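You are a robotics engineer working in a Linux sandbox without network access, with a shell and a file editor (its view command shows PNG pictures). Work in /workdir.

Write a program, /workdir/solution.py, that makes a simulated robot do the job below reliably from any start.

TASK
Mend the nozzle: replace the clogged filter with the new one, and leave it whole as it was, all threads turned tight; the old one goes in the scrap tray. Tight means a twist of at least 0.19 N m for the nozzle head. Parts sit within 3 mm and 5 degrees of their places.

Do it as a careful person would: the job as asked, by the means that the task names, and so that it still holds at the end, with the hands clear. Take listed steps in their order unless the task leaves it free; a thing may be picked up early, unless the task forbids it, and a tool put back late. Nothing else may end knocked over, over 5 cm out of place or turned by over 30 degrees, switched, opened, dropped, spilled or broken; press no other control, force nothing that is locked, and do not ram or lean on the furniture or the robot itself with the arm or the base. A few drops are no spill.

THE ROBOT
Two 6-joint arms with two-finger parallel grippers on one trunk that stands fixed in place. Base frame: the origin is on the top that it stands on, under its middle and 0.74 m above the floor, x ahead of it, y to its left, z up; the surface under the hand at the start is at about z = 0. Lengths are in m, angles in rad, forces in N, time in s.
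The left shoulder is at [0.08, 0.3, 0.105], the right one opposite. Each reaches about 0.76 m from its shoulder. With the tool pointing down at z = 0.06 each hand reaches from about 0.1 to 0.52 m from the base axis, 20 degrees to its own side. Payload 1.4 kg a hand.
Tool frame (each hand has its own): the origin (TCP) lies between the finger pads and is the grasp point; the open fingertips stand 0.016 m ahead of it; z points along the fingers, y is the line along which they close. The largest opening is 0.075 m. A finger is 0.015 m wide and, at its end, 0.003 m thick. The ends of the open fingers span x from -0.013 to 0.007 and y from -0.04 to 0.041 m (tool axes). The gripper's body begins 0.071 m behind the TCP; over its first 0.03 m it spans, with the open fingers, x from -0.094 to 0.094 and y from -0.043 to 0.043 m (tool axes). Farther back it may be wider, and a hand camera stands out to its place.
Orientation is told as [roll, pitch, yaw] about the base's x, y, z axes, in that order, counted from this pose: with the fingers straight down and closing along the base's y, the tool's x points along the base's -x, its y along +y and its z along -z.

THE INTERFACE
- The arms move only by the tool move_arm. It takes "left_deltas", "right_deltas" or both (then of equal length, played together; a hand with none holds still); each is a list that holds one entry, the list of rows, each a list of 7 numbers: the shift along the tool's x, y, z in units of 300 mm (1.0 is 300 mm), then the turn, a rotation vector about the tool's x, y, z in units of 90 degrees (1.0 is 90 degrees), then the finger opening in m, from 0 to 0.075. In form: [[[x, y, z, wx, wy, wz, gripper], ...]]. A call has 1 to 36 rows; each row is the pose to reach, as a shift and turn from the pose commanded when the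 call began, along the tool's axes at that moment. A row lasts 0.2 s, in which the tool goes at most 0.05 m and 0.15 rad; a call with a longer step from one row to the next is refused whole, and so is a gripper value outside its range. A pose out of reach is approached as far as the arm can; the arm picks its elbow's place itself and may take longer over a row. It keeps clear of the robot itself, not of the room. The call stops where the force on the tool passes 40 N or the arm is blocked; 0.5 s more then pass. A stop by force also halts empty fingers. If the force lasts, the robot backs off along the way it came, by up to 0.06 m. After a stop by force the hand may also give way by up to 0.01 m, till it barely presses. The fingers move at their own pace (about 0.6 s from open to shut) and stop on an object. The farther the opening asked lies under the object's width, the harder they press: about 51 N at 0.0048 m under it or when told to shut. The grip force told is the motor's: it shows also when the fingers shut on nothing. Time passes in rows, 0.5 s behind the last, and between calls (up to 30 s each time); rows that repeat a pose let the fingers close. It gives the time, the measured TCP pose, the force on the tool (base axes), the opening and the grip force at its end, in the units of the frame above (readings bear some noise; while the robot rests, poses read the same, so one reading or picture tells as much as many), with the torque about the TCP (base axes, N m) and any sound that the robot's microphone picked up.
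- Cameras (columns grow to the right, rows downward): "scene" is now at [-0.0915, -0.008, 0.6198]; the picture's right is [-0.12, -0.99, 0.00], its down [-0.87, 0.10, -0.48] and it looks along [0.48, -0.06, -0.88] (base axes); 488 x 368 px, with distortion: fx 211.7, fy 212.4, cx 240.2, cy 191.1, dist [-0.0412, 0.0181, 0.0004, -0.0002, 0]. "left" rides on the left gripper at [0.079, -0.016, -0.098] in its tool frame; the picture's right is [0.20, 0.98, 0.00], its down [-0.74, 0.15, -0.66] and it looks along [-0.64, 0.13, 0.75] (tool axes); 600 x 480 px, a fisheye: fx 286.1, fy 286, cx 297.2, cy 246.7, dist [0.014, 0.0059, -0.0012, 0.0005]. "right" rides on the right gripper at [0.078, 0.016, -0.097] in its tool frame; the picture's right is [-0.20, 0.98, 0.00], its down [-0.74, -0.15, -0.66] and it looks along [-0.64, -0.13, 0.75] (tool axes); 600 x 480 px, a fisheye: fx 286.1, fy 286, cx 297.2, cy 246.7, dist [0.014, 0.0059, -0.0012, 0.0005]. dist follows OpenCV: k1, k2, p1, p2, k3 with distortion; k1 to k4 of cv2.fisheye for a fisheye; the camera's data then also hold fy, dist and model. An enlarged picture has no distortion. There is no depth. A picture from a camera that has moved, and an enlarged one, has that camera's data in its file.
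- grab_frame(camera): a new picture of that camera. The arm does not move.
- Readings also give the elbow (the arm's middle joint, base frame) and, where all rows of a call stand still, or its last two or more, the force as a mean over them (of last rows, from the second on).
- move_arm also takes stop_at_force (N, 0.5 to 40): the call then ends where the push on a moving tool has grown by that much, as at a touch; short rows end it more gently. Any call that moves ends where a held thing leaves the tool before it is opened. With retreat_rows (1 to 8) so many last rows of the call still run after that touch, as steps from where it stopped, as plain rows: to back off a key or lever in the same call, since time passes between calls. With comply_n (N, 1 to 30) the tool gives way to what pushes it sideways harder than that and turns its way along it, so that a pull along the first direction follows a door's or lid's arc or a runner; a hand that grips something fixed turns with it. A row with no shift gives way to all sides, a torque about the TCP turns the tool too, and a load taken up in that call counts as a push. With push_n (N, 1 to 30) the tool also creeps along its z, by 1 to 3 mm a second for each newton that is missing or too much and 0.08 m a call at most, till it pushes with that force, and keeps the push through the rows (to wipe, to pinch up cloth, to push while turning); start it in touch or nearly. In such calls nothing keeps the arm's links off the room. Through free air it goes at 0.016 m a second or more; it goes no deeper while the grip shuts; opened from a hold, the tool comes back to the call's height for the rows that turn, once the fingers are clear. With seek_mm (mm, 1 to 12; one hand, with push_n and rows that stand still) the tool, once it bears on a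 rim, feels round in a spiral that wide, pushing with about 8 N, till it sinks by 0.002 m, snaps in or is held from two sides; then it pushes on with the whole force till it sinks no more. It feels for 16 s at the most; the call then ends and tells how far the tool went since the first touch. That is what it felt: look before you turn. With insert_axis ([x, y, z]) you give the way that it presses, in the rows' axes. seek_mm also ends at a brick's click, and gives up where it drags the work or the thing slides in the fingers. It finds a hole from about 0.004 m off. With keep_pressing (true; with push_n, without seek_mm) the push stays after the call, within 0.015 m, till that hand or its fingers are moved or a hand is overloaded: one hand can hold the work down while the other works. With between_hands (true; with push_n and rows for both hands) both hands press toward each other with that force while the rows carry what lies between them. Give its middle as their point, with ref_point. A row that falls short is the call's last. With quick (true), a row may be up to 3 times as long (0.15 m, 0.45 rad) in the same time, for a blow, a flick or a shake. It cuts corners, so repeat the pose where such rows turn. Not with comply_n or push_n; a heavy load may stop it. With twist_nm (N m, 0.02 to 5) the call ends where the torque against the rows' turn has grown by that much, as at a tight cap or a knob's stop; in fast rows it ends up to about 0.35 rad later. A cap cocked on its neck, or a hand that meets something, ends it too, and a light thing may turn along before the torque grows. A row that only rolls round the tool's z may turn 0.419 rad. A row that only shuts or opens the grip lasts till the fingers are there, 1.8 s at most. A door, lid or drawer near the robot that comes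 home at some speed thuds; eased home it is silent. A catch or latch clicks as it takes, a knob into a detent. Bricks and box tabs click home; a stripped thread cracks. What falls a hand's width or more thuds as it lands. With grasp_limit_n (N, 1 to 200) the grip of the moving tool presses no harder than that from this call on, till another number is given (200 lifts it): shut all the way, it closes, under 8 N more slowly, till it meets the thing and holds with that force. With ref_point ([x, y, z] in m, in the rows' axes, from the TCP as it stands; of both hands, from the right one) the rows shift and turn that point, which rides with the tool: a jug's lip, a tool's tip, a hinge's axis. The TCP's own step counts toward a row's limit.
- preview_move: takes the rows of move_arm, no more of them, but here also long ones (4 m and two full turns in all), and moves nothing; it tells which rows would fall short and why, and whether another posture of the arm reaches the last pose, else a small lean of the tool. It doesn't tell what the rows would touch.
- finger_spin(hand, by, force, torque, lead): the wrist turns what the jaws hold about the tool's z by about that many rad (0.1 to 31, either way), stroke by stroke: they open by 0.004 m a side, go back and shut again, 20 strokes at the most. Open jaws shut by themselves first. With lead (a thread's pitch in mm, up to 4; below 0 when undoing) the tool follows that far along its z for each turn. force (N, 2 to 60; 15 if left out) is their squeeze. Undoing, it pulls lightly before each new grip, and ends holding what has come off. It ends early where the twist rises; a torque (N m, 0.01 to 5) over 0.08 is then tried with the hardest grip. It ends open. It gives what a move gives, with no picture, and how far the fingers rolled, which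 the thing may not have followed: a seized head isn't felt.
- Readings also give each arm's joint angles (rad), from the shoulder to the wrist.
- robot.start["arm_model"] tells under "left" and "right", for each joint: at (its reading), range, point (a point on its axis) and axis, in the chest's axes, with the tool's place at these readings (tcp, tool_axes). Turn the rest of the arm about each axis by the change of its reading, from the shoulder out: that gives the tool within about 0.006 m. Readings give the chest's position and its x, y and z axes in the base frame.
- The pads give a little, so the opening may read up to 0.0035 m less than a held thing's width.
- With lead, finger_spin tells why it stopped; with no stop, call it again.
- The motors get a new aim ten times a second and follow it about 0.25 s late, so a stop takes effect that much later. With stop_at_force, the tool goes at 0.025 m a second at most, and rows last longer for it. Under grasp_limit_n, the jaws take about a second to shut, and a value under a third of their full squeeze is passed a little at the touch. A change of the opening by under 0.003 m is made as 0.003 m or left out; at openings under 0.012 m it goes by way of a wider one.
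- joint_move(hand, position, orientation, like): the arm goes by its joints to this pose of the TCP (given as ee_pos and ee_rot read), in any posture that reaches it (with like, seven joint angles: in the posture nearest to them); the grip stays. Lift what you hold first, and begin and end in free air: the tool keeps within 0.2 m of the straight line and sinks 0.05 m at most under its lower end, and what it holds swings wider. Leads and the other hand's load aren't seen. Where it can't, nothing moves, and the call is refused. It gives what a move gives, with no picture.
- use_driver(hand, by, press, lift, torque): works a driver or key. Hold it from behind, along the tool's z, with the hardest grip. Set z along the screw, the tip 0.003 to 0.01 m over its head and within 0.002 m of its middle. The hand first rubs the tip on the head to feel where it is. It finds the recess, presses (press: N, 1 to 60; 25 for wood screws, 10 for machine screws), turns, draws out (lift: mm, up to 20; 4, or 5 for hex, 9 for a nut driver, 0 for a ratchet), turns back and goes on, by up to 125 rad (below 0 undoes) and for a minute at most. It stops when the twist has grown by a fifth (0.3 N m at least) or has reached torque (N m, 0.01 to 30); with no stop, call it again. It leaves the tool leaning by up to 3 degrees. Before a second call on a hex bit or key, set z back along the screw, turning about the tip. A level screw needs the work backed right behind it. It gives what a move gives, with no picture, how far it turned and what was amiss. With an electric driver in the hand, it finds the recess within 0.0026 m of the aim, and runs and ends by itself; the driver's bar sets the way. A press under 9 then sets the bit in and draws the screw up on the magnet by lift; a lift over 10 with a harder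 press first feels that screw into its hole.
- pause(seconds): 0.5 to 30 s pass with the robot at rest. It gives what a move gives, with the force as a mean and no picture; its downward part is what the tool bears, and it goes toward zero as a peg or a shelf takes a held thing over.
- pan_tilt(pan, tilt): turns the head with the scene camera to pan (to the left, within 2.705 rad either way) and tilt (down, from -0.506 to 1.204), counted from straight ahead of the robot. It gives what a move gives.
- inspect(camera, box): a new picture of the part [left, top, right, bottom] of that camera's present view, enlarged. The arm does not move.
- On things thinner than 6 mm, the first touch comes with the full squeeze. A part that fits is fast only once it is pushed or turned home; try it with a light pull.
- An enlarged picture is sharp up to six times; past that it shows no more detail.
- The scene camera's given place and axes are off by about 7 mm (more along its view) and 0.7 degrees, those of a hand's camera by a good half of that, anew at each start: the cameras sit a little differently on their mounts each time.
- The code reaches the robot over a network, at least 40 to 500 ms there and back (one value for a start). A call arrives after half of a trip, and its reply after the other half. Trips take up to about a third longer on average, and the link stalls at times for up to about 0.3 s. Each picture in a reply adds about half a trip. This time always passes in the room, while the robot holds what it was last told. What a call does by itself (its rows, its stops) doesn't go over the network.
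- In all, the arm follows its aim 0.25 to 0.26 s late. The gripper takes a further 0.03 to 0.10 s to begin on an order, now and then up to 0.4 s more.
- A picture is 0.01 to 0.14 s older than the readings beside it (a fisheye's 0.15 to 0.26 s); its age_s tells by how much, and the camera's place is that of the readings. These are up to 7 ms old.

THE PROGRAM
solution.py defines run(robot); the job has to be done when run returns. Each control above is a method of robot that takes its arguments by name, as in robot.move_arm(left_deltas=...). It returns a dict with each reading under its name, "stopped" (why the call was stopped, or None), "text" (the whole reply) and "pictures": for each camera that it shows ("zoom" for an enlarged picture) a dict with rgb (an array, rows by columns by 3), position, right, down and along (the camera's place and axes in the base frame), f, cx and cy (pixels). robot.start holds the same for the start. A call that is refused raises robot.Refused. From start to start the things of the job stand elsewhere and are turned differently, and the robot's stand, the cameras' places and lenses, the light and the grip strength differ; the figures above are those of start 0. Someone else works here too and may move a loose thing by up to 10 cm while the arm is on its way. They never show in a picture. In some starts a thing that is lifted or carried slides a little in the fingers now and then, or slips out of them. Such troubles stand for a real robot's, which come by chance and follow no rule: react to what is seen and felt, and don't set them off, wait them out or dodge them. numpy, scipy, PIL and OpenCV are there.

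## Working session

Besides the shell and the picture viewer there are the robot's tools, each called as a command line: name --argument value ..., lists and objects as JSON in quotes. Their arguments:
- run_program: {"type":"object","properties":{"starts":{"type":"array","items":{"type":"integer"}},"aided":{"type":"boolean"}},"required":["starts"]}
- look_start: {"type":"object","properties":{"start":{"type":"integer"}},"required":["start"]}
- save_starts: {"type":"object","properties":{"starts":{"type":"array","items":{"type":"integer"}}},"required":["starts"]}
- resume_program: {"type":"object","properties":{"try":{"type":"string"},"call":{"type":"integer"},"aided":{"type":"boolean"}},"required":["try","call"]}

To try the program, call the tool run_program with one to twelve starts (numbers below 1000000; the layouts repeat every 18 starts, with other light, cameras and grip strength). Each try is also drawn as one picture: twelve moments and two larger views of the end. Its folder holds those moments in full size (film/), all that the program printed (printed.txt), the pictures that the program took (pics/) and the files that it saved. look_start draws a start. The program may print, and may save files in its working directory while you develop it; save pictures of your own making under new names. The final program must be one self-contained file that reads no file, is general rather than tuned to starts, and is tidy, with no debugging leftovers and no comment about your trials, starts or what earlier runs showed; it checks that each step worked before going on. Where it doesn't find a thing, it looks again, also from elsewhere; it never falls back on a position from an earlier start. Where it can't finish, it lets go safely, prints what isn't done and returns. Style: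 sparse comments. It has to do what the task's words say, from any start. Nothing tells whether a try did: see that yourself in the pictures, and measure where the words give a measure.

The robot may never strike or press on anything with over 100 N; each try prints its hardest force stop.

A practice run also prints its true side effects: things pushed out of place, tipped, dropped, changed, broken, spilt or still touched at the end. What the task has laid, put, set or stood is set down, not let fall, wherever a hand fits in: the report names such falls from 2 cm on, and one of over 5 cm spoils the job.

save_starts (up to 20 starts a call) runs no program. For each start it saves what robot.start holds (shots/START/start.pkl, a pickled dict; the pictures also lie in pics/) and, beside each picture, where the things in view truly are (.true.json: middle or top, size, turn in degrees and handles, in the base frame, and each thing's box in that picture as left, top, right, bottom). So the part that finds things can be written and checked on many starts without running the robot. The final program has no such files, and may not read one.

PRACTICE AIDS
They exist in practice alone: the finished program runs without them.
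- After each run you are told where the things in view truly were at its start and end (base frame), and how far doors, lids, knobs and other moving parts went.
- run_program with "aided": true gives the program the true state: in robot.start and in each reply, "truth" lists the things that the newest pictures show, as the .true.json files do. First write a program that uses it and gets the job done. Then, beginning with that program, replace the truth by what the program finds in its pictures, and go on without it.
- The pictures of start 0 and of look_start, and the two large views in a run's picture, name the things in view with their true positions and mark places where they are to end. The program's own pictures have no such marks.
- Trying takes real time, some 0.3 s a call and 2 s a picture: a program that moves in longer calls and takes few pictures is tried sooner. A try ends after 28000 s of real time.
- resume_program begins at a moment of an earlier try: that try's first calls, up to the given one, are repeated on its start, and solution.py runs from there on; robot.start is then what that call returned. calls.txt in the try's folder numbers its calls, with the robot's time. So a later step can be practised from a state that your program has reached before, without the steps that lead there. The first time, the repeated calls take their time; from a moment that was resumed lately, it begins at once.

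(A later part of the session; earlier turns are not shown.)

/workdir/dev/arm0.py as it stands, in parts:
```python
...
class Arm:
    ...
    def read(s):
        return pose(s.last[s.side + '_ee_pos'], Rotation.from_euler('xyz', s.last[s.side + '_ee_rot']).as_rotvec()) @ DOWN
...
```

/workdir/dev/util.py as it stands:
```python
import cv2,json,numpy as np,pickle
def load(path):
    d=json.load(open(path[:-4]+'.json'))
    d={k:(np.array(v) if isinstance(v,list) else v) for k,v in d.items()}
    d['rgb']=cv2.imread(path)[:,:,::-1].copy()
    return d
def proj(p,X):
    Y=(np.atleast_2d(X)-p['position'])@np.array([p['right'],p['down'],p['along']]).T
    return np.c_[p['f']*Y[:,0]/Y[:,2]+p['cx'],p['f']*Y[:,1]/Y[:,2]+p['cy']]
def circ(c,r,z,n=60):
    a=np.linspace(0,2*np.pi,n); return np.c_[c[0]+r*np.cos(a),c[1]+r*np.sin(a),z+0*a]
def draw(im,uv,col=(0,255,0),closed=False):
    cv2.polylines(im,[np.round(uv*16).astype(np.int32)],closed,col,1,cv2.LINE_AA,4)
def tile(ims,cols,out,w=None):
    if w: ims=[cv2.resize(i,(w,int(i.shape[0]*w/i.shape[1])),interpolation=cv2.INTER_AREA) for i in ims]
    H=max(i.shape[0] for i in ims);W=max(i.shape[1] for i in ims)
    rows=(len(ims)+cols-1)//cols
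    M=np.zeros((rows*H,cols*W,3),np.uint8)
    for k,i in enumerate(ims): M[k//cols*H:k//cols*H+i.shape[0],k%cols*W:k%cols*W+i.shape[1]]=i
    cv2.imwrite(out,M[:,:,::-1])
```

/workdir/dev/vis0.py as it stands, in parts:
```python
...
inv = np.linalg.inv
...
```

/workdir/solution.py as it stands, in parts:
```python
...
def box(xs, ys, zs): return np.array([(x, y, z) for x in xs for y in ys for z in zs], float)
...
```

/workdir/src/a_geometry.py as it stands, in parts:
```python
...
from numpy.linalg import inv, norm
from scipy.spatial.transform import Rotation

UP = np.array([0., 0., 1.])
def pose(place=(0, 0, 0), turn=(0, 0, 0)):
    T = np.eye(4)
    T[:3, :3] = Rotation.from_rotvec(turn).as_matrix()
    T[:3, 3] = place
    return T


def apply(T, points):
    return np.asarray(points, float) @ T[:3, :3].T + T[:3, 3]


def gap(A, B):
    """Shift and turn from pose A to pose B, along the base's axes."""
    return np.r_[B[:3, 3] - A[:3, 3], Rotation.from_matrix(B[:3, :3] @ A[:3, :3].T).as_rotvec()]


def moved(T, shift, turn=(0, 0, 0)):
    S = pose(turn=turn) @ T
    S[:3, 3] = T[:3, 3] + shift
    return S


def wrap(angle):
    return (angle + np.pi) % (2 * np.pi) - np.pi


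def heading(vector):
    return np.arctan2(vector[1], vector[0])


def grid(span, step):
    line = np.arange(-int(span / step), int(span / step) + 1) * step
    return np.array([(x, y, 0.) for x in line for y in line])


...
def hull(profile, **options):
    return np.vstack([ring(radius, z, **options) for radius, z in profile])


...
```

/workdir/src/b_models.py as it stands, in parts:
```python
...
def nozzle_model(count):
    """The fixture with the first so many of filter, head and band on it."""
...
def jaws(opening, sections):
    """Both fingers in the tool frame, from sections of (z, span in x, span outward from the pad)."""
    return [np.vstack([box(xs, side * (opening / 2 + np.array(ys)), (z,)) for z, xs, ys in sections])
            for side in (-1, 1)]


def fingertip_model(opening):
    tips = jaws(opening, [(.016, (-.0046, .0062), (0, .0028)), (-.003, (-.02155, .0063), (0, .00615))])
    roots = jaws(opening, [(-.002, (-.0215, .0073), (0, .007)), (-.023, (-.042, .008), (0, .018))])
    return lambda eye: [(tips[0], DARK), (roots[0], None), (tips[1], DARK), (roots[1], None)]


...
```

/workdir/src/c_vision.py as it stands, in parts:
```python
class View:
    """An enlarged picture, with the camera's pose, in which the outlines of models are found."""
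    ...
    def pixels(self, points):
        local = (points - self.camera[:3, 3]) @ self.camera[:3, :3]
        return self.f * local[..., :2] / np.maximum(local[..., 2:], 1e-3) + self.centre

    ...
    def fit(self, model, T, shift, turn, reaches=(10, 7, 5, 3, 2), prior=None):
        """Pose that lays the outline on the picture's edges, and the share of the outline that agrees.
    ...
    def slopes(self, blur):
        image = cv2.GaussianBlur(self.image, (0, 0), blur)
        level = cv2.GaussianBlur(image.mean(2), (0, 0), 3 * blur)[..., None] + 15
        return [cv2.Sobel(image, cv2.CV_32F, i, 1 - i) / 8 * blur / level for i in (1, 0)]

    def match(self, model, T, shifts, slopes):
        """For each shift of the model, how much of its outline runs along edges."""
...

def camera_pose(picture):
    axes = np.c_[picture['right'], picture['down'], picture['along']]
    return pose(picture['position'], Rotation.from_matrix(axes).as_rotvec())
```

```bash
cd /workdir; python - <<'E'
s=open('src/a_geometry.py').read()
s=s.replace("from scipy.spatial.transform import Rotation\n","from scipy.optimize import least_squares\n")
s=s.replace("T[:3, :3] = Rotation.from_rotvec(turn).as_matrix()","T[:3, :3] = cv2.Rodrigues(np.array(turn, float))[0]")
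s=s.replace("def apply(T","def rotvec(R):\n    return cv2.Rodrigues(np.array(R, float))[0][:, 0]\n\n\ndef apply(T")
s=s.replace("Rotation.from_matrix(B[:3, :3] @ A[:3, :3].T).as_rotvec()","rotvec(B[:3, :3] @ A[:3, :3].T)")
s=s.replace("def wrap(","def spun(T, angle):\n    return T @ pose(turn=angle * UP)\n\n\ndef wrap(")
s=s.rstrip()+"\n"
open('src/a_geometry.py','w').write(s)
s=open('src/c_vision.py').read()
s=s.replace("Rotation.from_matrix(axes).as_rotvec()","rotvec(axes)")
open('src/c_vision.py','w').write(s)
E
cat > src/d_arm.py <<'E'


class Trouble(Exception):
    """A step went wrong."""


JOINTS = [0, 1, 3, 4, 5, 6]
PAD = np.array([-.001, 0, .008])  # where a held part's axis runs between the pads
WIDE = .075


def grasp_pose(point, yaw, lean=0.):
    """Tool pose with the pads at this point, the fingers leaning toward the heading yaw."""
    return pose(point, yaw * UP) @ pose(turn=(0, np.pi - lean, 0)) @ pose(-PAD)


class Arm:
    """One arm. Poses are true ones: its readings, corrected by what its camera has shown."""

    def __init__(self, robot, side):
        self.robot, self.side, self.reading = robot, side, robot.start
        model, chest = robot.start['arm_model'][side], np.array(robot.start['chest position'])
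        axes, points, self.zero, self.limits = (np.array(model[key])[JOINTS] for key in ('axis', 'point', 'at', 'range'))
        self.axes, self.points = axes / norm(axes, axis=1, keepdims=True), points + chest
        self.home = pose(model['tcp'] + chest, rotvec(np.transpose(model['tool_axes'])))
        self.base = self.points[0] * [1, 1, 0]
        self.offsets, self.aim, self.opening = np.zeros(6), self.joints, WIDE
        self.lens = robot.start['pictures'][side]
        self.mount = inv(self.tool) @ camera_pose(self.lens)
        self.calibrated = False
        self.load = self.held = None

    @property
    def joints(self):
        return np.array(self.reading[self.side + '_joint angles'])[JOINTS]

    @property
    def width(self):
        return self.reading[self.side + '_grip_width']

    @property
    def tool(self):
        return self.forward(self.joints)

    @property
    def target(self):
        return self.forward(self.aim)

    def chain(self, q):
        """Tool pose and Jacobian by the arm's own model."""
        T, axes, points = np.eye(4), [], []
        for axis, point, angle in zip(self.axes, self.points, q - self.zero):
            axes.append(T[:3, :3] @ axis)
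            points.append(apply(T, point))
            T = T @ pose(point, axis * angle) @ pose(-point)
        T = T @ self.home
        return T, np.c_[np.cross(axes, T[:3, 3] - points), axes].T

    def forward(self, q):
        return self.chain(q + self.offsets)[0]

    def bearing(self, point):
        return heading(point - self.base)

    def solve(self, T, margin=.07):
        """Joint angles that reach a pose with room to spare, or None."""
        bearing, sign = self.bearing(T[:3, 3]), self.axes[0, 2]
        q = np.array([sign * bearing, .3, 1.5, 1., 1.57, -sign * wrap(heading(T[:3, 1]) - np.pi / 2 - bearing)])
        for _ in range(25):
            F, J = self.chain(q + self.offsets)
            miss = gap(F, T)
            if abs(miss).max() < 5e-5:
                free = (q > self.limits[:, 0] + margin).all() and (q < self.limits[:, 1] - margin).all()
                return q if free and q[2] > 7 * margin else None
            step = np.linalg.solve(J.T @ J + 1e-5 * np.eye(6), J.T @ miss)
            q = q + step * min(1, .5 / abs(step).max())

    def lifted(self, T, rise):
        """The pose so much higher, leant outward and drawn in as far as the reach demands."""
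        bearing = self.bearing(T[:3, 3])
        outward = np.array([np.cos(bearing), np.sin(bearing), 0])
        for inward in np.arange(0, .2, .03):
            for lean in np.arange(0, .45, .05):
                S = moved(T, rise * UP - inward * outward, lean * np.cross(outward, UP))
                if self.solve(S) is not None:
                    return S

    def sweep(self, start, goal, step=.025, turn=.13):
        """Joint angles, row by row, of a move by the joints."""
        count = max(norm(gap(self.forward(start), self.forward(goal))[:3]) / step, abs(goal - start).max() / turn, 1)
        while True:
            path = [start + (goal - start) * part for part in np.linspace(0, 1, int(np.ceil(count)) + 1)]
            poses = [self.chain(q)[0] for q in path]
            if all(norm(d[:3]) < 1.5 * step and norm(d[3:]) < .145 for d in map(gap, poses, poses[1:])):
                return path[1:]
            count *= 1.2

    def follow(self, corners, step=.025, turn=.13, **options):
        """Move through these joint angles; True if a stop that was asked for ended it."""
        path = [q for a, b in zip([self.aim] + corners, corners) for q in self.sweep(a, b, step, turn)]
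        for i in range(0, len(path), 34):
            part = path[i:i + 34]
            back = inv(self.chain(self.aim)[0])
            steps = [back @ self.chain(q)[0] for q in part + part[-1:] * 2]
            rows = [np.r_[D[:3, 3] / .3, rotvec(D[:3, :3]) * 2 / np.pi, self.opening].tolist() for D in steps]
            self.reading = self.robot.move_arm(**{self.side + '_deltas': [rows]}, **options)
            stopped = self.reading['stopped']
            self.aim = self.joints if stopped else part[-1]
            if self.load and self.width < 2 * self.load.radius - .008:
                load, self.load = self.load, None
                raise Trouble(f'the {load.name} slipped out of the fingers')
            if stopped and 'twist_nm' not in options:
                raise Trouble(f'the {self.side} arm was stopped: {stopped}')
            if stopped:
                return True
        return False

    def reach(self, T):
        q = self.solve(T, .02)
        if q is None:
            raise Trouble(f'a pose is out of reach of the {self.side} arm')
        return q

    def straight(self, T, step=.015):
        start, goal = self.target, self.reach(T)
        way = gap(start, T)
        count = int(max(norm(way[:3]) / step, norm(way[3:]) / .1)) + 1
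        corners = [self.solve(moved(start, *np.split(way * i / count, 2)), 0) for i in range(1, count)]
        self.follow([q for q in corners if q is not None] + [goal])

    def settle(self, T, within=.001):
        """Go to a pose, and push on against the joints' sag and friction till the readings agree."""
        self.straight(T)
        goal = self.aim
        for attempt in range(8):
            miss = gap(self.tool, T)
            if norm(miss[:2]) < within and abs(miss[2]) < 1.5 * within and norm(miss[3:]) < 12 * within:
                return
            self.follow([goal + np.clip(goal - self.joints, -.04, .04) * (1 if attempt < 4 else .6)])
            self.aim = goal

    def lower(self, T):
        """Go down to a pose and on till the load bears; tells how far above the pose that was."""
        self.straight(T, .008)
        for _ in range(6):
            height = self.tool[2, 3]
            self.straight(moved(self.target, -.003 * UP))
            if height - self.tool[2, 3] < .001:
                break
        return self.tool[2, 3] - T[2, 3]

    def shut(self, force):
        self.opening = 0.
        self.follow([self.aim], grasp_limit_n=force)

    def open(self, opening):
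        self.opening, self.load = min(opening, WIDE), None
        self.follow([self.aim])

    def bulk(self, opening=None):
        """Points on the hand and its load, in the tool frame."""
        opening = max(self.opening, self.width) if opening is None else opening
        points = [PALM]
        for finger in jaws(opening, FINGER):
            points += [finger] + [finger[4:8] + part * (finger[8:12] - finger[4:8]) for part in (.25, .5, .75)]
        if self.load:
            points.append(apply(self.held, hull([(self.load.radius, 0), (self.load.radius, self.load.height / 2)], n=12)))
        return np.vstack(points)

    def look(self, point, radius):
        """An enlarged picture from the hand's camera of the ball round this point."""
        tool, lens = self.tool, self.lens
        local = apply(inv(tool @ self.mount), point)
        middle = lens['f'] * np.arctan2(norm(local[:2]), local[2]) * local[:2] / norm(local[:2])
        half = np.clip(lens['f'] * radius / norm(local), 50, 200)
        middle = np.clip(middle + [lens['cx'], lens['cy']], half, np.array(lens['rgb'].shape[1::-1]) - half)
        reply = self.robot.inspect(camera=self.side, box=np.r_[middle - half, middle + half].astype(int).tolist())
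        hidden = [apply(tool, finger) for finger in jaws(self.width + .0005, FINGER)]
        if self.load:
            hidden += [apply(tool @ self.held, corners) for corners, _ in self.load.model(UP)]
        return View(reply['pictures']['zoom'], tool @ self.mount, hidden)
E
cat > /tmp/d.py <<'E'
exec(open('/workdir/dev/lib.py').read())
import time
class R: start=pickle.load(open('shots/0/start.pkl','rb'))
np.set_printoptions(precision=3,suppress=True,linewidth=200)
for side in('left','right'):
    a=Arm(R,side); print(a.tool,a.mount)
    t=time.time()
    for p,yaw,lean in [((.3,.1,.1),-.7,0),((.3,.1,.1),1.1,0),((.3,.1,.1),-2.5,0),((.3,-.2,.05),-1.1,.6),((.2,.47,.15),.9,0),((.3,-.2,.05),.4,.2),((.3,-.2,.05),2.2,0),((.3,-.2,.05),-1.4,0)]:
        print(a.solve(grasp_pose(p,yaw,lean)))
    print(time.time()-t)
print(grasp_pose((0,0,0),0,.3))
E
python /tmp/d.py
```

```text
[[-1.    -0.003 -0.008  0.399]
 [-0.003  1.    -0.007  0.295]
 [ 0.008 -0.007 -1.     0.125]
 [ 0.     0.     0.     1.   ]] [[ 0.206 -0.738 -0.643  0.079]
 [ 0.979  0.156  0.134 -0.016]
 [ 0.002 -0.657  0.754 -0.1  ]
 [ 0.     0.     0.     1.   ]]
[ 0.696  0.321  1.519  1.302  1.571 -0.004]
[0.557 0.13  1.754 1.257 1.571 1.657]
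[ 0.833  0.128  1.757  1.257  1.571 -1.667]
[1.127 0.743 1.149 0.65  1.586 0.022]
[-0.885 -0.028  1.723  1.447  1.571  0.015]
None
None
None
0.016765832901000977
[[-1.     0.003 -0.022  0.398]
 [ 0.003  1.     0.012 -0.294]
 [ 0.023  0.012 -1.     0.121]
 [ 0.     0.     0.     1.   ]] [[-0.202 -0.739 -0.643  0.078]
 [ 0.979 -0.151 -0.134  0.016]
 [ 0.002 -0.656  0.754 -0.097]
 [ 0.     0.     0.     1.   ]]
None
None
None
[0.636 0.041 2.081 1.132 2.162 1.77 ]
None
[ 0.395 -0.04   2.119  0.862  1.57  -0.005]
[ 0.561 -0.034  2.128  1.047  1.571 -1.639]
[ 0.228 -0.032  2.126  1.047  1.571  1.628]
0.013808012008666992
[[-0.955  0.     0.296 -0.003]
 [ 0.     1.     0.     0.   ]
 [-0.296  0.    -0.955  0.007]
 [ 0.     0.     0.     1.   ]]
```

```bash
cd /workdir; cat > src/e_bench.py <<'E'


class Thing:
    """Something upright on the table or in the nozzle; its place is the pose of its foot."""

    def __init__(self, name, model, radius, height, seat=0., grip=0., leans=()):
        self.name, self.model, self.radius, self.height = name, model, radius, height
        self.seat, self.grip, self.leans = seat, grip, leans
        self.place = None


def levelled(T, height=0.):
    return pose((*T[:2, 3], height), heading(T[:3, 0]) * UP)


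def clearance(points, posts):
    """Least distance of points from upright cylinders, each given as x, y, radius and top."""
    beside = norm(points[:, None, :2] - posts[:, :2], axis=2) - posts[:, 2]
    above = points[:, None, 2] - posts[:, 3]
    return np.where((beside > 0) & (above > 0), np.hypot(beside, above), np.maximum(beside, above)).min()


class Bench:
    """What is known of the things, and how the hands move among them."""

    def __init__(self, robot):
        self.robot = robot
        self.left, self.right = Arm(robot, 'left'), Arm(robot, 'right')
        self.band = Thing('heater band', band_model, .0245, .044, .062, .026, (.3, .15, .45))
        self.head = Thing('nozzle head', head_model, .02, .066, .074, .018, (0., .15, .3, .45))
        self.old, self.new = (Thing(name, filter_model, .01, .05, .054, .042, (.15, .3, .45, .6))
                              for name in ('clogged filter', 'new filter'))
        self.tray = Thing('scrap tray', tray_model, .078, .03)
        self.things = [self.band, self.head, self.old, self.new, self.tray]
        self.stack = [self.old, self.head, self.band]
        self.nozzle = None

    def set_nozzle(self, T):
        self.nozzle = T
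        for thing in self.stack:
            yaw = heading((T if thing.place is None else thing.place)[:3, 0]) - heading(T[:3, 0])
            thing.place = T @ pose(thing.seat * UP, yaw * UP)

    def posts(self, apart=None):
        """Upright cylinders round what a hand must not meet, but for any that stand at one place."""
        posts = [(0, 0, .03, .7), (0, 0, .05, .03)]
        if self.nozzle is not None:
            posts += [(*self.nozzle[:2, 3], radius, top) for radius, top in ((.08, .02), (.05, .042), (.03, .083))]
        for thing in self.things:
            if thing.place is not None and thing not in (self.left.load, self.right.load):
                posts.append((*thing.place[:2, 3], thing.radius, thing.place[2, 3] + thing.height))
        posts = np.array(posts)
        return posts if apart is None else posts[norm(posts[:, :2] - apart[:2, 3], axis=1) > .03]

    def travel(self, arm, goal):
        """Go to a pose by the lowest way that keeps clear of everything."""
        if goal is None:
            raise Trouble(f'a place is out of reach of the {arm.side} arm')
        ends, end = (arm.target, goal), arm.reach(goal)
        points, posts = arm.bulk(), self.posts()

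        def room(path):
            return min(clearance(apply(arm.forward(q), points), posts) for q in path)

        lows = [apply(T, points)[:, 2].min() for T in ends]
        near = norm(gap(*ends)[:2]) < .02
        wanted = min(.025, room([arm.aim, end]) - .004)
        for level in [0.] * near + [.085, .11, .14, .17, .2]:
            vias = [arm.lifted(T, level - low) for T, low in zip(ends, lows) if low < level]
            if all(T is not None for T in vias):
                corners = [arm.reach(T) for T in vias for _ in range(2)] + [end]
                if room([q for a, b in zip([arm.aim] + corners, corners) for q in arm.sweep(a, b)]) > wanted:
                    arm.follow(corners)
                    return
        raise Trouble(f'there is no free way for the {arm.side} arm')

    def rest(self, arm):
        """Draw the hand back to its own side, out of the head camera's view of the work."""
        bearing = .8 * np.sign(arm.base[1])
        goal = grasp_pose(arm.base + (.2 * np.cos(bearing), .2 * np.sin(bearing), .16), bearing, .1)
        if norm(gap(arm.target, goal)[:3]) > .02:
            self.travel(arm, goal)

    def stance(self, arm, thing, held, place, turns, rise=.03):
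        """The easiest turn of a place about its axis that lets the hand come down on it, or None."""
        points, posts = arm.bulk(2 * thing.radius + .03), self.posts(place)
        options = []
        for turn in turns:
            T = spun(place, turn) @ inv(held)
            q = arm.solve(T)
            room = clearance(apply(T, points), posts)
            if q is not None and room > .005 and arm.solve(moved(T, rise * UP)) is not None:
                options.append((abs(q[5]) + 60 * max(.03 - room, 0), turn))
        return min(options)[1] if options else None

    def calibrate(self, arm):
        """Find how the camera sits by the fingertips, and the joints' errors by views of the nozzle."""
        arm.open(.04)
        view = arm.look(apply(arm.tool, PAD), .05)
        view.camera, view.masks = arm.mount, []
        model = fingertip_model(arm.width)
        shifts = np.vstack([grid(.011, .0015) + z * UP for z in np.arange(-.0105, .011, .0015)])
        T = pose(shifts[view.match(model, np.eye(4), shifts, view.slopes(2.5)).argmax()])
        T, quality = view.fit(model, T, .006, .002, (7, 5, 3, 2, 2), np.eye(4))
        if quality < .5:
            raise Trouble(f'the {arm.side} camera does not show its fingertips')
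        arm.mount = inv(T) @ arm.mount
        arm.open(WIDE)

        start, sights = levelled(self.nozzle), []
        for turn in (0, 1.4, -1.4, .7, -.7):
            if len(sights) == 3:
                break
            T = grasp_pose(start[:3, 3] + .13 * UP, arm.bearing(start[:3, 3]) + turn)
            self.travel(arm, arm.lifted(T, .05))
            seen = self.nozzle_from(arm, .035, .02, .06)
            if seen is not None:
                sights.append((arm.joints, inv(arm.tool) @ seen @ pose(.05 * UP)))
        if len(sights) < 2:
            raise Trouble(f'the {arm.side} camera does not show the nozzle')

        def misses(x):
            nozzle = moved(start, (*x[9:11], .05), x[11] * UP)
            seen = [gap(nozzle, arm.chain(q + x[:6])[0] @ pose(turn=x[6:9]) @ T) for q, T in sights]
            return np.r_[np.ravel(seen / np.repeat([.0007, .007], 3)), x / np.repeat([.03, .006, .012, .03], [6, 3, 2, 1])]

        x = least_squares(misses, np.zeros(12), loss='soft_l1', x_scale=.01, jac='3-point').x
        arm.offsets, arm.mount, arm.calibrated = x[:6], pose(turn=x[6:9]) @ arm.mount, True
        self.set_nozzle(moved(start, (*x[9:11], 0), x[11] * UP))

    def nozzle_from(self, arm, span, shift, turn):
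        view = arm.look(self.nozzle[:3, 3] + .05 * UP, .105)
        T, quality = view.locate(nozzle_model(len(self.stack)), levelled(self.nozzle), span, shift, turn)
        return T if quality > .45 else None

    def see(self, arm, thing, span=.03):
        """Look for a thing near its known place, and note where it is now."""
        if thing in self.stack or thing is None:
            T = self.nozzle_from(arm, .01, .005, .01)
            if T is not None:
                self.set_nozzle(T)
            return T is not None
        view = arm.look(thing.place[:3, 3] + thing.height / 2 * UP, thing.radius + .025 + span)
        turn = (.012, .012, .2 if thing in (self.band, self.tray) else 1e-4)
        T, quality = view.locate(thing.model, levelled(thing.place, thing.place[2, 3]), span, .006, turn)
        if quality > .5:
            thing.place = T
        return quality > .5

    def see_load(self, arm):
        """Note how the load sits in the fingers now."""
        thing, T = arm.load, arm.tool @ arm.held
        view = arm.look(apply(T, thing.height / 2 * UP), .05)
        view.masks = []
        T, quality = view.fit(thing.model, T, .005, (.1, .1, 1e-4), (25, 18, 12, 8, 5, 3, 2))
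        if quality > .4:
            arm.held = inv(arm.tool) @ T
        return quality > .4
E
python - <<'E'
s=open('/workdir/src/c_vision.py').read()
s=s.replace('''

def camera_pose''','''
    def locate(self, model, T, span, shift, turn):
        """Search the level round a pose for the model, and fit it there."""
        scale = norm(T[:3, 3] - self.camera[:3, 3]) / self.f
        shifts = grid(span, max(4 * scale, span / 25))
        T = moved(T, shifts[self.match(model, T, shifts, self.slopes(4)).argmax()])
        return self.fit(model, T, shift, turn, (18, 13, 9, 6, 4, 3, 2))


def camera_pose''')
open('/workdir/src/c_vision.py','w').write(s)
E
cat > src/g_job.py <<'E'


AROUND = np.arange(-15, 16) * .2
STROKE = 1.75  # half the wrist's turn in one stroke
TRAVEL = .006  # how far the thread draws the head down


class Job(Finder):

    def hold(self, arm, thing, goal=None):
        """The thing's pose in the tool frame for a grasp that suits its place, and the goal if given."""
        turns = AROUND if thing is not self.band else np.r_[np.arange(-2, 3) * .2, np.pi + np.arange(-2, 3) * .2]
        for lean in thing.leans:
            held = inv(grasp_pose(thing.grip * UP, 0, lean))
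            turn = self.stance(arm, thing, held, thing.place, turns)
            if turn is not None and (goal is None or self.stance(arm, thing, held, goal, AROUND) is not None):
                return spun(held, -turn)

    def approach(self, arm, thing, goal=None):
        """Bring the open fingers round a thing, wherever it is now; gives its pose in the tool frame."""
        for _ in range(6):
            held = self.hold(arm, thing, goal)
            if held is None:
                raise Trouble(f'the {thing.name} is out of reach')
            arm.open(2 * thing.radius + .035)
            expected = thing.place
            top = max(other.height + other.seat - thing.seat for other in self.stack) if thing in self.stack else thing.height
            over = arm.lifted(thing.place @ inv(held), top - thing.grip + .03)
            self.travel(arm, over)
            if not self.see(arm, thing):
                self.find(thing)
            elif norm(gap(expected, thing.place)[:2]) < .015:
                arm.straight(moved(thing.place @ inv(held), .005 * UP))
                if self.see(arm, thing, .012):
                    arm.settle(thing.place @ inv(held), .0012)
                    return held
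                arm.straight(over)
        raise Trouble(f'the hand does not get to the {thing.name}')

    def grip(self, arm, thing, force=25):
        arm.shut(force)
        if abs(arm.width - 2 * thing.radius + .001) > .003:
            arm.open(WIDE)
            arm.straight(arm.lifted(arm.target, .06))
            raise Trouble(f'the fingers missed the {thing.name}')
        arm.load, arm.held = thing, inv(arm.tool) @ thing.place

    def top(self):
        return max([.083] + [thing.seat + thing.height for thing in self.stack])

    def lift(self, arm):
        """Raise the load clear of the nozzle or the table."""
        thing, rise = arm.load, .025
        if thing in self.stack:
            self.stack.remove(thing)
            rise = self.top() + .016 - apply(arm.tool @ arm.held, np.zeros(3))[2]
        goal = arm.lifted(arm.tool, rise)
        arm.settle(goal, .003)
        if not self.see_load(arm):
            print('load not seen')

    def take(self, arm, thing, goal=None):
        self.approach(arm, thing, goal)
        self.grip(arm, thing)
        self.lift(arm)

    def release(self, arm):
        thing = arm.load
        thing.place = arm.tool @ arm.held
        top = max(thing.place[2, 3] + thing.height, self.top() if thing in self.stack else 0)
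        arm.open(2 * thing.radius + .03)
        arm.straight(arm.lifted(arm.tool, top + .035 - arm.tool[2, 3]))

    def set_down(self, arm, place):
        thing = arm.load
        yaw = heading((arm.tool @ arm.held)[:3, 0]) - arm.bearing(arm.tool[:3, 3]) + arm.bearing(place[:3, 3])
        turn = self.stance(arm, thing, arm.held, place, AROUND)
        if turn is None:
            raise Trouble(f'there is no room to set the {thing.name} down')
        place = spun(place, turn)
        self.travel(arm, arm.lifted(place @ inv(arm.held), .05))
        self.see_load(arm)
        arm.settle(moved(place @ inv(arm.held), .014 * UP), .002)
        print('down', thing.name, round(arm.lower(place @ inv(arm.held)), 4))
        self.release(arm)
        print(' seen', self.see(arm, thing))

    def insert(self, arm, turns, seat):
        """Lower the load into or over what is in the nozzle, till it bears at the seat's height."""
        thing, top = arm.load, self.top()
        turn = self.stance(arm, thing, arm.held, self.nozzle @ pose(seat * UP), turns, top + .01 - seat)
        if turn is None:
            raise Trouble(f'the {thing.name} cannot be brought to the nozzle')

        def at(height):
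            return self.nozzle @ pose(height * UP, turn * UP) @ inv(arm.held)

        self.travel(arm, arm.lifted(at(top), .018))
        for attempt in range(4):
            for _ in range(4):
                self.see(arm, None)
                self.see_load(arm)
                miss = gap(arm.tool @ arm.held, at(top + .005) @ arm.held)
                print(' miss', (miss * 1000).round(1))
                if norm(miss[:2]) < (.0008 if thing is self.new else .002) and abs(miss[2]) < .004:
                    break
                arm.settle(at(top + .005), .0006 if thing is self.new else .0015)
            arm.straight(at(top - .012), .006)
            if gap(at(top - .012), arm.tool)[2] < .008:
                short = arm.lower(at(seat))
                print('insert', thing.name, round(short, 4))
                if short < .003:
                    self.stack.append(thing)
                    return
            print('blocked')
            arm.settle(at(top + .008), .002)
        raise Trouble(f'the {thing.name} does not go home')

    def round_head(self, arm, start, end, rise=0.):
        """Joint angles that turn the hand about the nozzle's axis."""
        bearing = arm.bearing(self.nozzle[:3, 3]) - heading(self.nozzle[:3, 0])
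        height = self.head.seat + TRAVEL + self.head.grip
        parts = np.linspace(0, 1, int(abs(end - start) / .125) + 2)
        return [arm.reach(self.nozzle @ grasp_pose((height + part * rise) * UP, bearing + start + part * (end - start)))
                for part in parts]

    def regrip(self, arm, angle, force):
        """Open the fingers round the head, turn the hand to this angle and grip it there."""
        arm.open(.058)
        now = wrap(heading(arm.target[:3, 1]) - np.pi / 2 - arm.bearing(self.nozzle[:3, 3]))
        path = self.round_head(arm, now, angle)
        arm.follow(path)
        arm.settle(arm.target, .002)
        self.grip(arm, self.head, force)

    def unscrew(self):
        arm, head = self.left, self.head
        self.approach(arm, head)
        for stroke in range(16):
            self.regrip(arm, -STROKE, 40)
            arm.follow(self.round_head(arm, -STROKE, STROKE, .001))
            if stroke > 2:
                here, height = arm.target, arm.tool[2, 3]
                arm.straight(moved(here, .02 * UP))
                print('pull', stroke, round(arm.tool[2, 3] - height, 4))
                if arm.tool[2, 3] - height > .007:
                    head.place = self.nozzle @ pose((head.seat + TRAVEL) * UP)
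                    arm.held = inv(moved(arm.tool, (height - arm.tool[2, 3]) * UP)) @ head.place
                    self.lift(arm)
                    return
                arm.straight(here)
        raise Trouble('the nozzle head does not come off')

    def tighten(self):
        arm = self.left
        self.set_nozzle(self.nozzle)
        for stroke in range(14):
            self.regrip(arm, STROKE, 40)
            stopped = arm.follow(self.round_head(arm, STROKE, -STROKE, -.004), twist_nm=.25)
            print('stroke', stroke, stopped, arm.joints[5], arm.reading['left_wrist_torque'])
            if stopped:
                return
        raise Trouble('the nozzle head does not get tight')

    def mend(self):
        arm = self.left
        self.find_nozzle()
        self.calibrate(arm)
        self.take(arm, self.band)
        self.set_down(arm, self.free_place(arm, self.band))
        self.unscrew()
        self.set_down(arm, self.free_place(arm, self.head))
        spot = moved(levelled(self.tray.place, .004), -.015 * np.r_[np.cos(arm.bearing(self.tray.place[:3, 3])), np.sin(arm.bearing(self.tray.place[:3, 3])), 0])
        self.take(arm, self.old, spot)
        self.set_down(arm, spot)
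        self.take(arm, self.new)
        self.insert(arm, AROUND, self.new.seat)
        self.release(arm)
        self.take(arm, self.head)
        self.insert(arm, AROUND, self.head.seat + TRAVEL)
        self.tighten()
        self.release(arm)
        self.take(arm, self.band)
        self.insert(arm, [0.], self.band.seat)
        self.release(arm)
        self.see(arm, None)
        self.rest(arm)


def run(robot):
    try:
        Job(robot).mend()
    except Trouble as trouble:
        print('Not done:', trouble)
E
cat > src/f_finder.py <<'E'


class Finder(Bench):
    """Finds the things, and free places, on the table."""

    def survey(self):
        """Enlarged pictures of the table from the head, with the arms drawn back."""
        for arm in (self.left, self.right):
            self.rest(arm)
        whole, views = View(self.robot.start['pictures']['scene']), []
        for xs in ((.03, .3), (.26, .56)):
            for ys in ((-.38, .07), (.01, .46)):
                uv = np.clip(whole.pixels(box(xs, ys, (0, .06))), 0, whole.size)
                reply = self.robot.inspect(camera='scene', box=np.r_[uv.min(0), uv.max(0)].astype(int).tolist())
                views.append(View(reply['pictures']['zoom']))
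        return views

    def find_nozzle(self):
        self.survey()
        truth = lambda n: [t for t in self.robot.start['truth'] if t['name'] == n and 'centre' in t][0]
        self.set_nozzle(pose(np.array(truth('nozzle head')['centre']) * [1, 1, 0]))
        self.tray.place = pose(np.array(truth('scrap tray')['centre']) * [1, 1, 0], np.radians(truth('scrap tray')['yaw']) * UP)
        self.new.place = pose(np.array(truth('filter')['centre']) * [1, 1, 0])

    def find(self, thing):
        raise Trouble(f'lost the {thing.name}')

    def free_place(self, arm, thing):
        spots = grid(.2, .01) + self.nozzle[:3, 3] * [1, 1, 0]
        posts = self.posts()
        room = (norm(spots[:, None, :2] - posts[:, :2], axis=2) - posts[:, 2]).min(1)
        radius = norm(spots - arm.base, axis=1)
        good = (room > .07) & (radius > .17) & (radius < .32) & (spots[:, 0] < self.nozzle[0, 3] + .02) & (spots[:, 1] > self.nozzle[1, 3] - .05)
        return pose(spots[good][norm(spots[good] - self.nozzle[:3, 3] - [0, .05, 0], axis=1).argmin()])
E
cat > dev/tail.py <<'E'


import pickle as _pk, time as _tm, traceback as _tb, sys as _sys
_LOG = []
def _stack():
    f = _sys._getframe(2); o = []
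    while f and len(o) < 6:
        o.append(f.f_code.co_name); f = f.f_back
    return o
class _Robot:
    def __init__(s, r): s._r = r; s.start = r.start; s.Refused = r.Refused; s.n = 0
    def __getattr__(s, k):
        def call(**a):
            r = getattr(s._r, k)(**a); s.n += 1
            e = {x: y for x, y in r.items() if x not in ('pictures', 'text') and not x.startswith('chest')}
            e['sound'] = [l for l in r['text'].split('\n') if 'sound' in l]
            if e['sound']: print('   SOUND', s.n, e['sound'], _stack()[1:4])
            _LOG.append(dict(kind=k, n=s.n, args={x: y for x, y in a.items() if 'deltas' not in x}, reply=e, stack=_stack()))
            return r
        return call
_init, _fit = View.__init__, View.fit
def _i(s, picture, *a, **k):
    _init(s, picture, *a, **k); s._pic = {x: y for x, y in picture.items() if x != 'rgb'}
    s._pic['jpg'] = cv2.imencode('.jpg', picture['rgb'], [1, 97, cv2.IMWRITE_JPEG_SAMPLING_FACTOR, cv2.IMWRITE_JPEG_SAMPLING_FACTOR_444])[1]; s._n = len(_LOG)
    if _LOG and _LOG[-1]['kind'] in ('inspect', 'grab_frame') and 'pic' not in _LOG[-1]: s._e = _LOG[-1]; s._e.update(pic=s._pic, camera=s.camera, masks=s.masks, fits=[])
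def _f(s, model, T, *a, **k):
    r = _fit(s, model, T, *a, **k)
    if hasattr(s, '_e'): s._e['fits'].append(dict(solids=model(apply(inv(r[0]), s.camera[:3, 3])), guess=T, T=r[0], q=r[1], camera=s.camera, masks=s.masks, name=model.__qualname__, stack=_stack()))
    return r
View.__init__, View.fit = _i, _f
_follow = Arm.follow
def _fo(s, *a, **k):
    goal = a[0][-1]
    try: return _follow(s, *a, **k)
    finally: _LOG[-1].update(goal=s.forward(goal), tool=s.tool, held=s.held if s.load else None, load=s.load and s.load.name, side=s.side, qgoal=goal)
Arm.follow = _fo
_run = run
def run(robot):
    t = _tm.process_time(); r = _Robot(robot)
    try: _run(r)
    except Exception: print(_tb.format_exc()[-1500:])
    print('calls', r.n, 'cpu', round(_tm.process_time() - t))
    _pk.dump(dict(log=_LOG, start=robot.start), open('log.pkl', 'wb'))
E
cat > build.sh <<'E'
#!/bin/bash
# build.sh [dev files...] : solution.py = src pieces + optional dev tails
cd /workdir; cat src/[a-z]_*.py "$@" > solution.py; python -m py_compile solution.py && wc -l solution.py
E
chmod +x build.sh; ./build.sh dev/tail.py
```

```text
871 solution.py
```

run_program --starts '[2]' --aided true

```text
start 2: the program ran to its end; ended at 0 s after 0 calls; force stops 0; side effects: none; picture: runs/012_start2/film.png
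truly, at the start (base frame, m): filter middle [0.313, 0.03, 0.025], turned 152.0 degrees; heater band middle [0.269, 0.105, 0.084], turned -90.0 degrees; nozzle head middle [0.265, 0.105, 0.107], turned -90.0 degrees; scrap tray top [0.302, -0.198, 0.004], turned -68.0 degrees; scrap tray middle [0.302, -0.198, 0.015], turned -68.0 degrees; cup rail middle [0.35, -0.47, 0.032], turned -90.0 degrees; cup rail middle [0.28, -0.47, 0.032], turned -90.0 degrees; thumb nut middle [0.21, -0.435, 0.008], turned -90.0 degrees; nozzle leaflet middle [0.54, 0.028, 0.133], turned -103.0 degrees; thumb nut middle [0.21, -0.505, 0.008], turned -90.0 degrees; filter block middle [0.235, -0.035, 0.009], turned -90.0 degrees; gripper leaflet middle [0.589, -0.665, 0.133], turned -90.0 degrees
truly, at the end (base frame, m): filter middle [0.313, 0.03, 0.025], turned 152.0 degrees; heater band middle [0.269, 0.105, 0.084], turned -90.0 degrees; nozzle head middle [0.265, 0.105, 0.107], turned -90.0 degrees; scrap tray top [0.302, -0.198, 0.004], turned -68.0 degrees; scrap tray middle [0.302, -0.198, 0.015], turned -68.0 degrees; cup rail middle [0.35, -0.47, 0.032], turned -90.0 degrees; cup rail middle [0.28, -0.47, 0.032], turned -90.0 degrees; thumb nut middle [0.21, -0.435, 0.008], turned -90.0 degrees; nozzle leaflet middle [0.54, 0.028, 0.133], turned -103.0 degrees; thumb nut middle [0.21, -0.505, 0.008], turned -90.0 degrees; filter block middle [0.235, -0.035, 0.009], turned -90.0 degrees; gripper leaflet middle [0.589, -0.665, 0.133], turned -90.0 degrees
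Traceback (most recent call last):
  File "solution.py", line 868, in run
    try: _run(r)
         ~~~~^^^
  File "solution.py", line 826, in run
    Job(robot).mend()
    ~~~~~~~~~~~~~~~^^
  File "solution.py", line 801, in mend
    self.find_nozzle()
    ~~~~~~~~~~~~~~~~^^
  File "solution.py", line 619, in find_nozzle
    self.survey()
    ~~~~~~~~~~~^^
  File "solution.py", line 609, in survey
    self.rest(arm)
    ~~~~~~~~~^^^^^
  File "solution.py", line 524, in rest
    self.travel(arm, goal)
    ~~~~~~~~~~~^^^^^^^^^^^
  File "solution.py", line 510, in travel
    for level in [0.] * near + [.085, .11, .14, .17, .2]:
                 ~~~~~^~~~~~
TypeError: can't multiply sequence by non-int of type 'numpy.bool'

calls 0 cpu 0
```

```bash
cd /workdir; sed -i 's/for level in \[0.\] \* near + \[.085, .11, .14, .17, .2\]:/for level in (0., .085, .11, .14, .17, .2)[0 if near else 1:]:/' src/e_bench.py; ./build.sh dev/tail.py
```

```text
871 solution.py
```

run_program --starts '[2]' --aided true

```text
start 2: the program ran to its end; ended at 604 s after 262 calls; force stops 0; side effects: none; picture: runs/013_start2/film.png
truly, at the start (base frame, m): filter middle [0.313, 0.03, 0.025], turned 152.0 degrees; heater band middle [0.269, 0.105, 0.084], turned -90.0 degrees; nozzle head middle [0.265, 0.105, 0.107], turned -90.0 degrees; scrap tray top [0.302, -0.198, 0.004], turned -68.0 degrees; scrap tray middle [0.302, -0.198, 0.015], turned -68.0 degrees; cup rail middle [0.35, -0.47, 0.032], turned -90.0 degrees; cup rail middle [0.28, -0.47, 0.032], turned -90.0 degrees; thumb nut middle [0.21, -0.435, 0.008], turned -90.0 degrees; nozzle leaflet middle [0.54, 0.028, 0.133], turned -103.0 degrees; thumb nut middle [0.21, -0.505, 0.008],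 turned -90.0 degrees; filter block middle [0.235, -0.035, 0.009], turned -90.0 degrees; gripper leaflet middle [0.589, -0.665, 0.133], turned -90.0 degrees
truly, at the end (base frame, m): filter middle [0.265, 0.105, 0.079], turned 164.0 degrees; heater band middle [0.269, 0.105, 0.084], turned -92.0 degrees; nozzle head middle [0.265, 0.105, 0.107], turned -41.0 degrees; clogged filter middle [0.292, -0.183, 0.029], turned -112.0 degrees; scrap tray top [0.302, -0.198, 0.004], turned -68.0 degrees; thumb nut middle [0.21, -0.435, 0.008], turned -90.0 degrees; thumb nut middle [0.21, -0.505, 0.008], turned -90.0 degrees; cup rail middle [0.28, -0.47, 0.032], turned -90.0 degrees; cup rail middle [0.35, -0.47, 0.032], turned -90.0 degrees; scrap tray middle [0.302, -0.198, 0.015], turned -68.0 degrees; filter block middle [0.235, -0.035, 0.009], turned -90.0 degrees; gripper leaflet middle [0.589, -0.665, 0.133], turned -90.0 degrees
down heater band 0.0001
 seen True
pull 3 0.0004
pull 4 0.0009
pull 5 0.0007
pull 6 0.0007
pull 7 0.0116
down nozzle head 0.0015
 seen True
down clogged filter 0.0062
 seen True
 miss [ -0.5   3.2 -19.    7.8  -3.1   5.3]
 miss [-2.2 -0.3 -0.8  1.5  3.7 -6.3]
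 miss [ 0.1 -0.4  0.7 -3.1 -0.5 -2.2]
insert new filter 0.0003
 miss [ -1.3   6.5 -11.7 -14.2 -66.3  15.3]
 miss [ 1.2 -2.2 -1.   2.8  1.4 -2. ]
 miss [ 0.6 -1.2 -0.7  4.6  2.3 -0.2]
insert nozzle head -0.0021
stroke 0 False -1.644 [-0.02, 0.15, 0.11]
stroke 1 False -1.642 [0.21, 0.36, 0.07]
stroke 2 False -1.644 [0.27, 0.51, 0.1]
stroke 3 False -1.642 [-0.05, 0.05, 0.09]
stroke 4 False -1.648 [0.24, 0.36, 0.07]
stroke 5 False -1.637 [-0.18, -0.05, 0.1]
stroke 6 False -1.644 [-0.09, 0.09, 0.1]
stroke 7 True 0.693 [-0.01, 0.07, -0.19]
 miss [  2.1  -0.3 -17.3   1.3 -52.8   0.9]
 miss [-0.3  0.4 -0.1  1.4  1.2  0.9]
insert heater band 0.0005
calls 262 cpu 7
```

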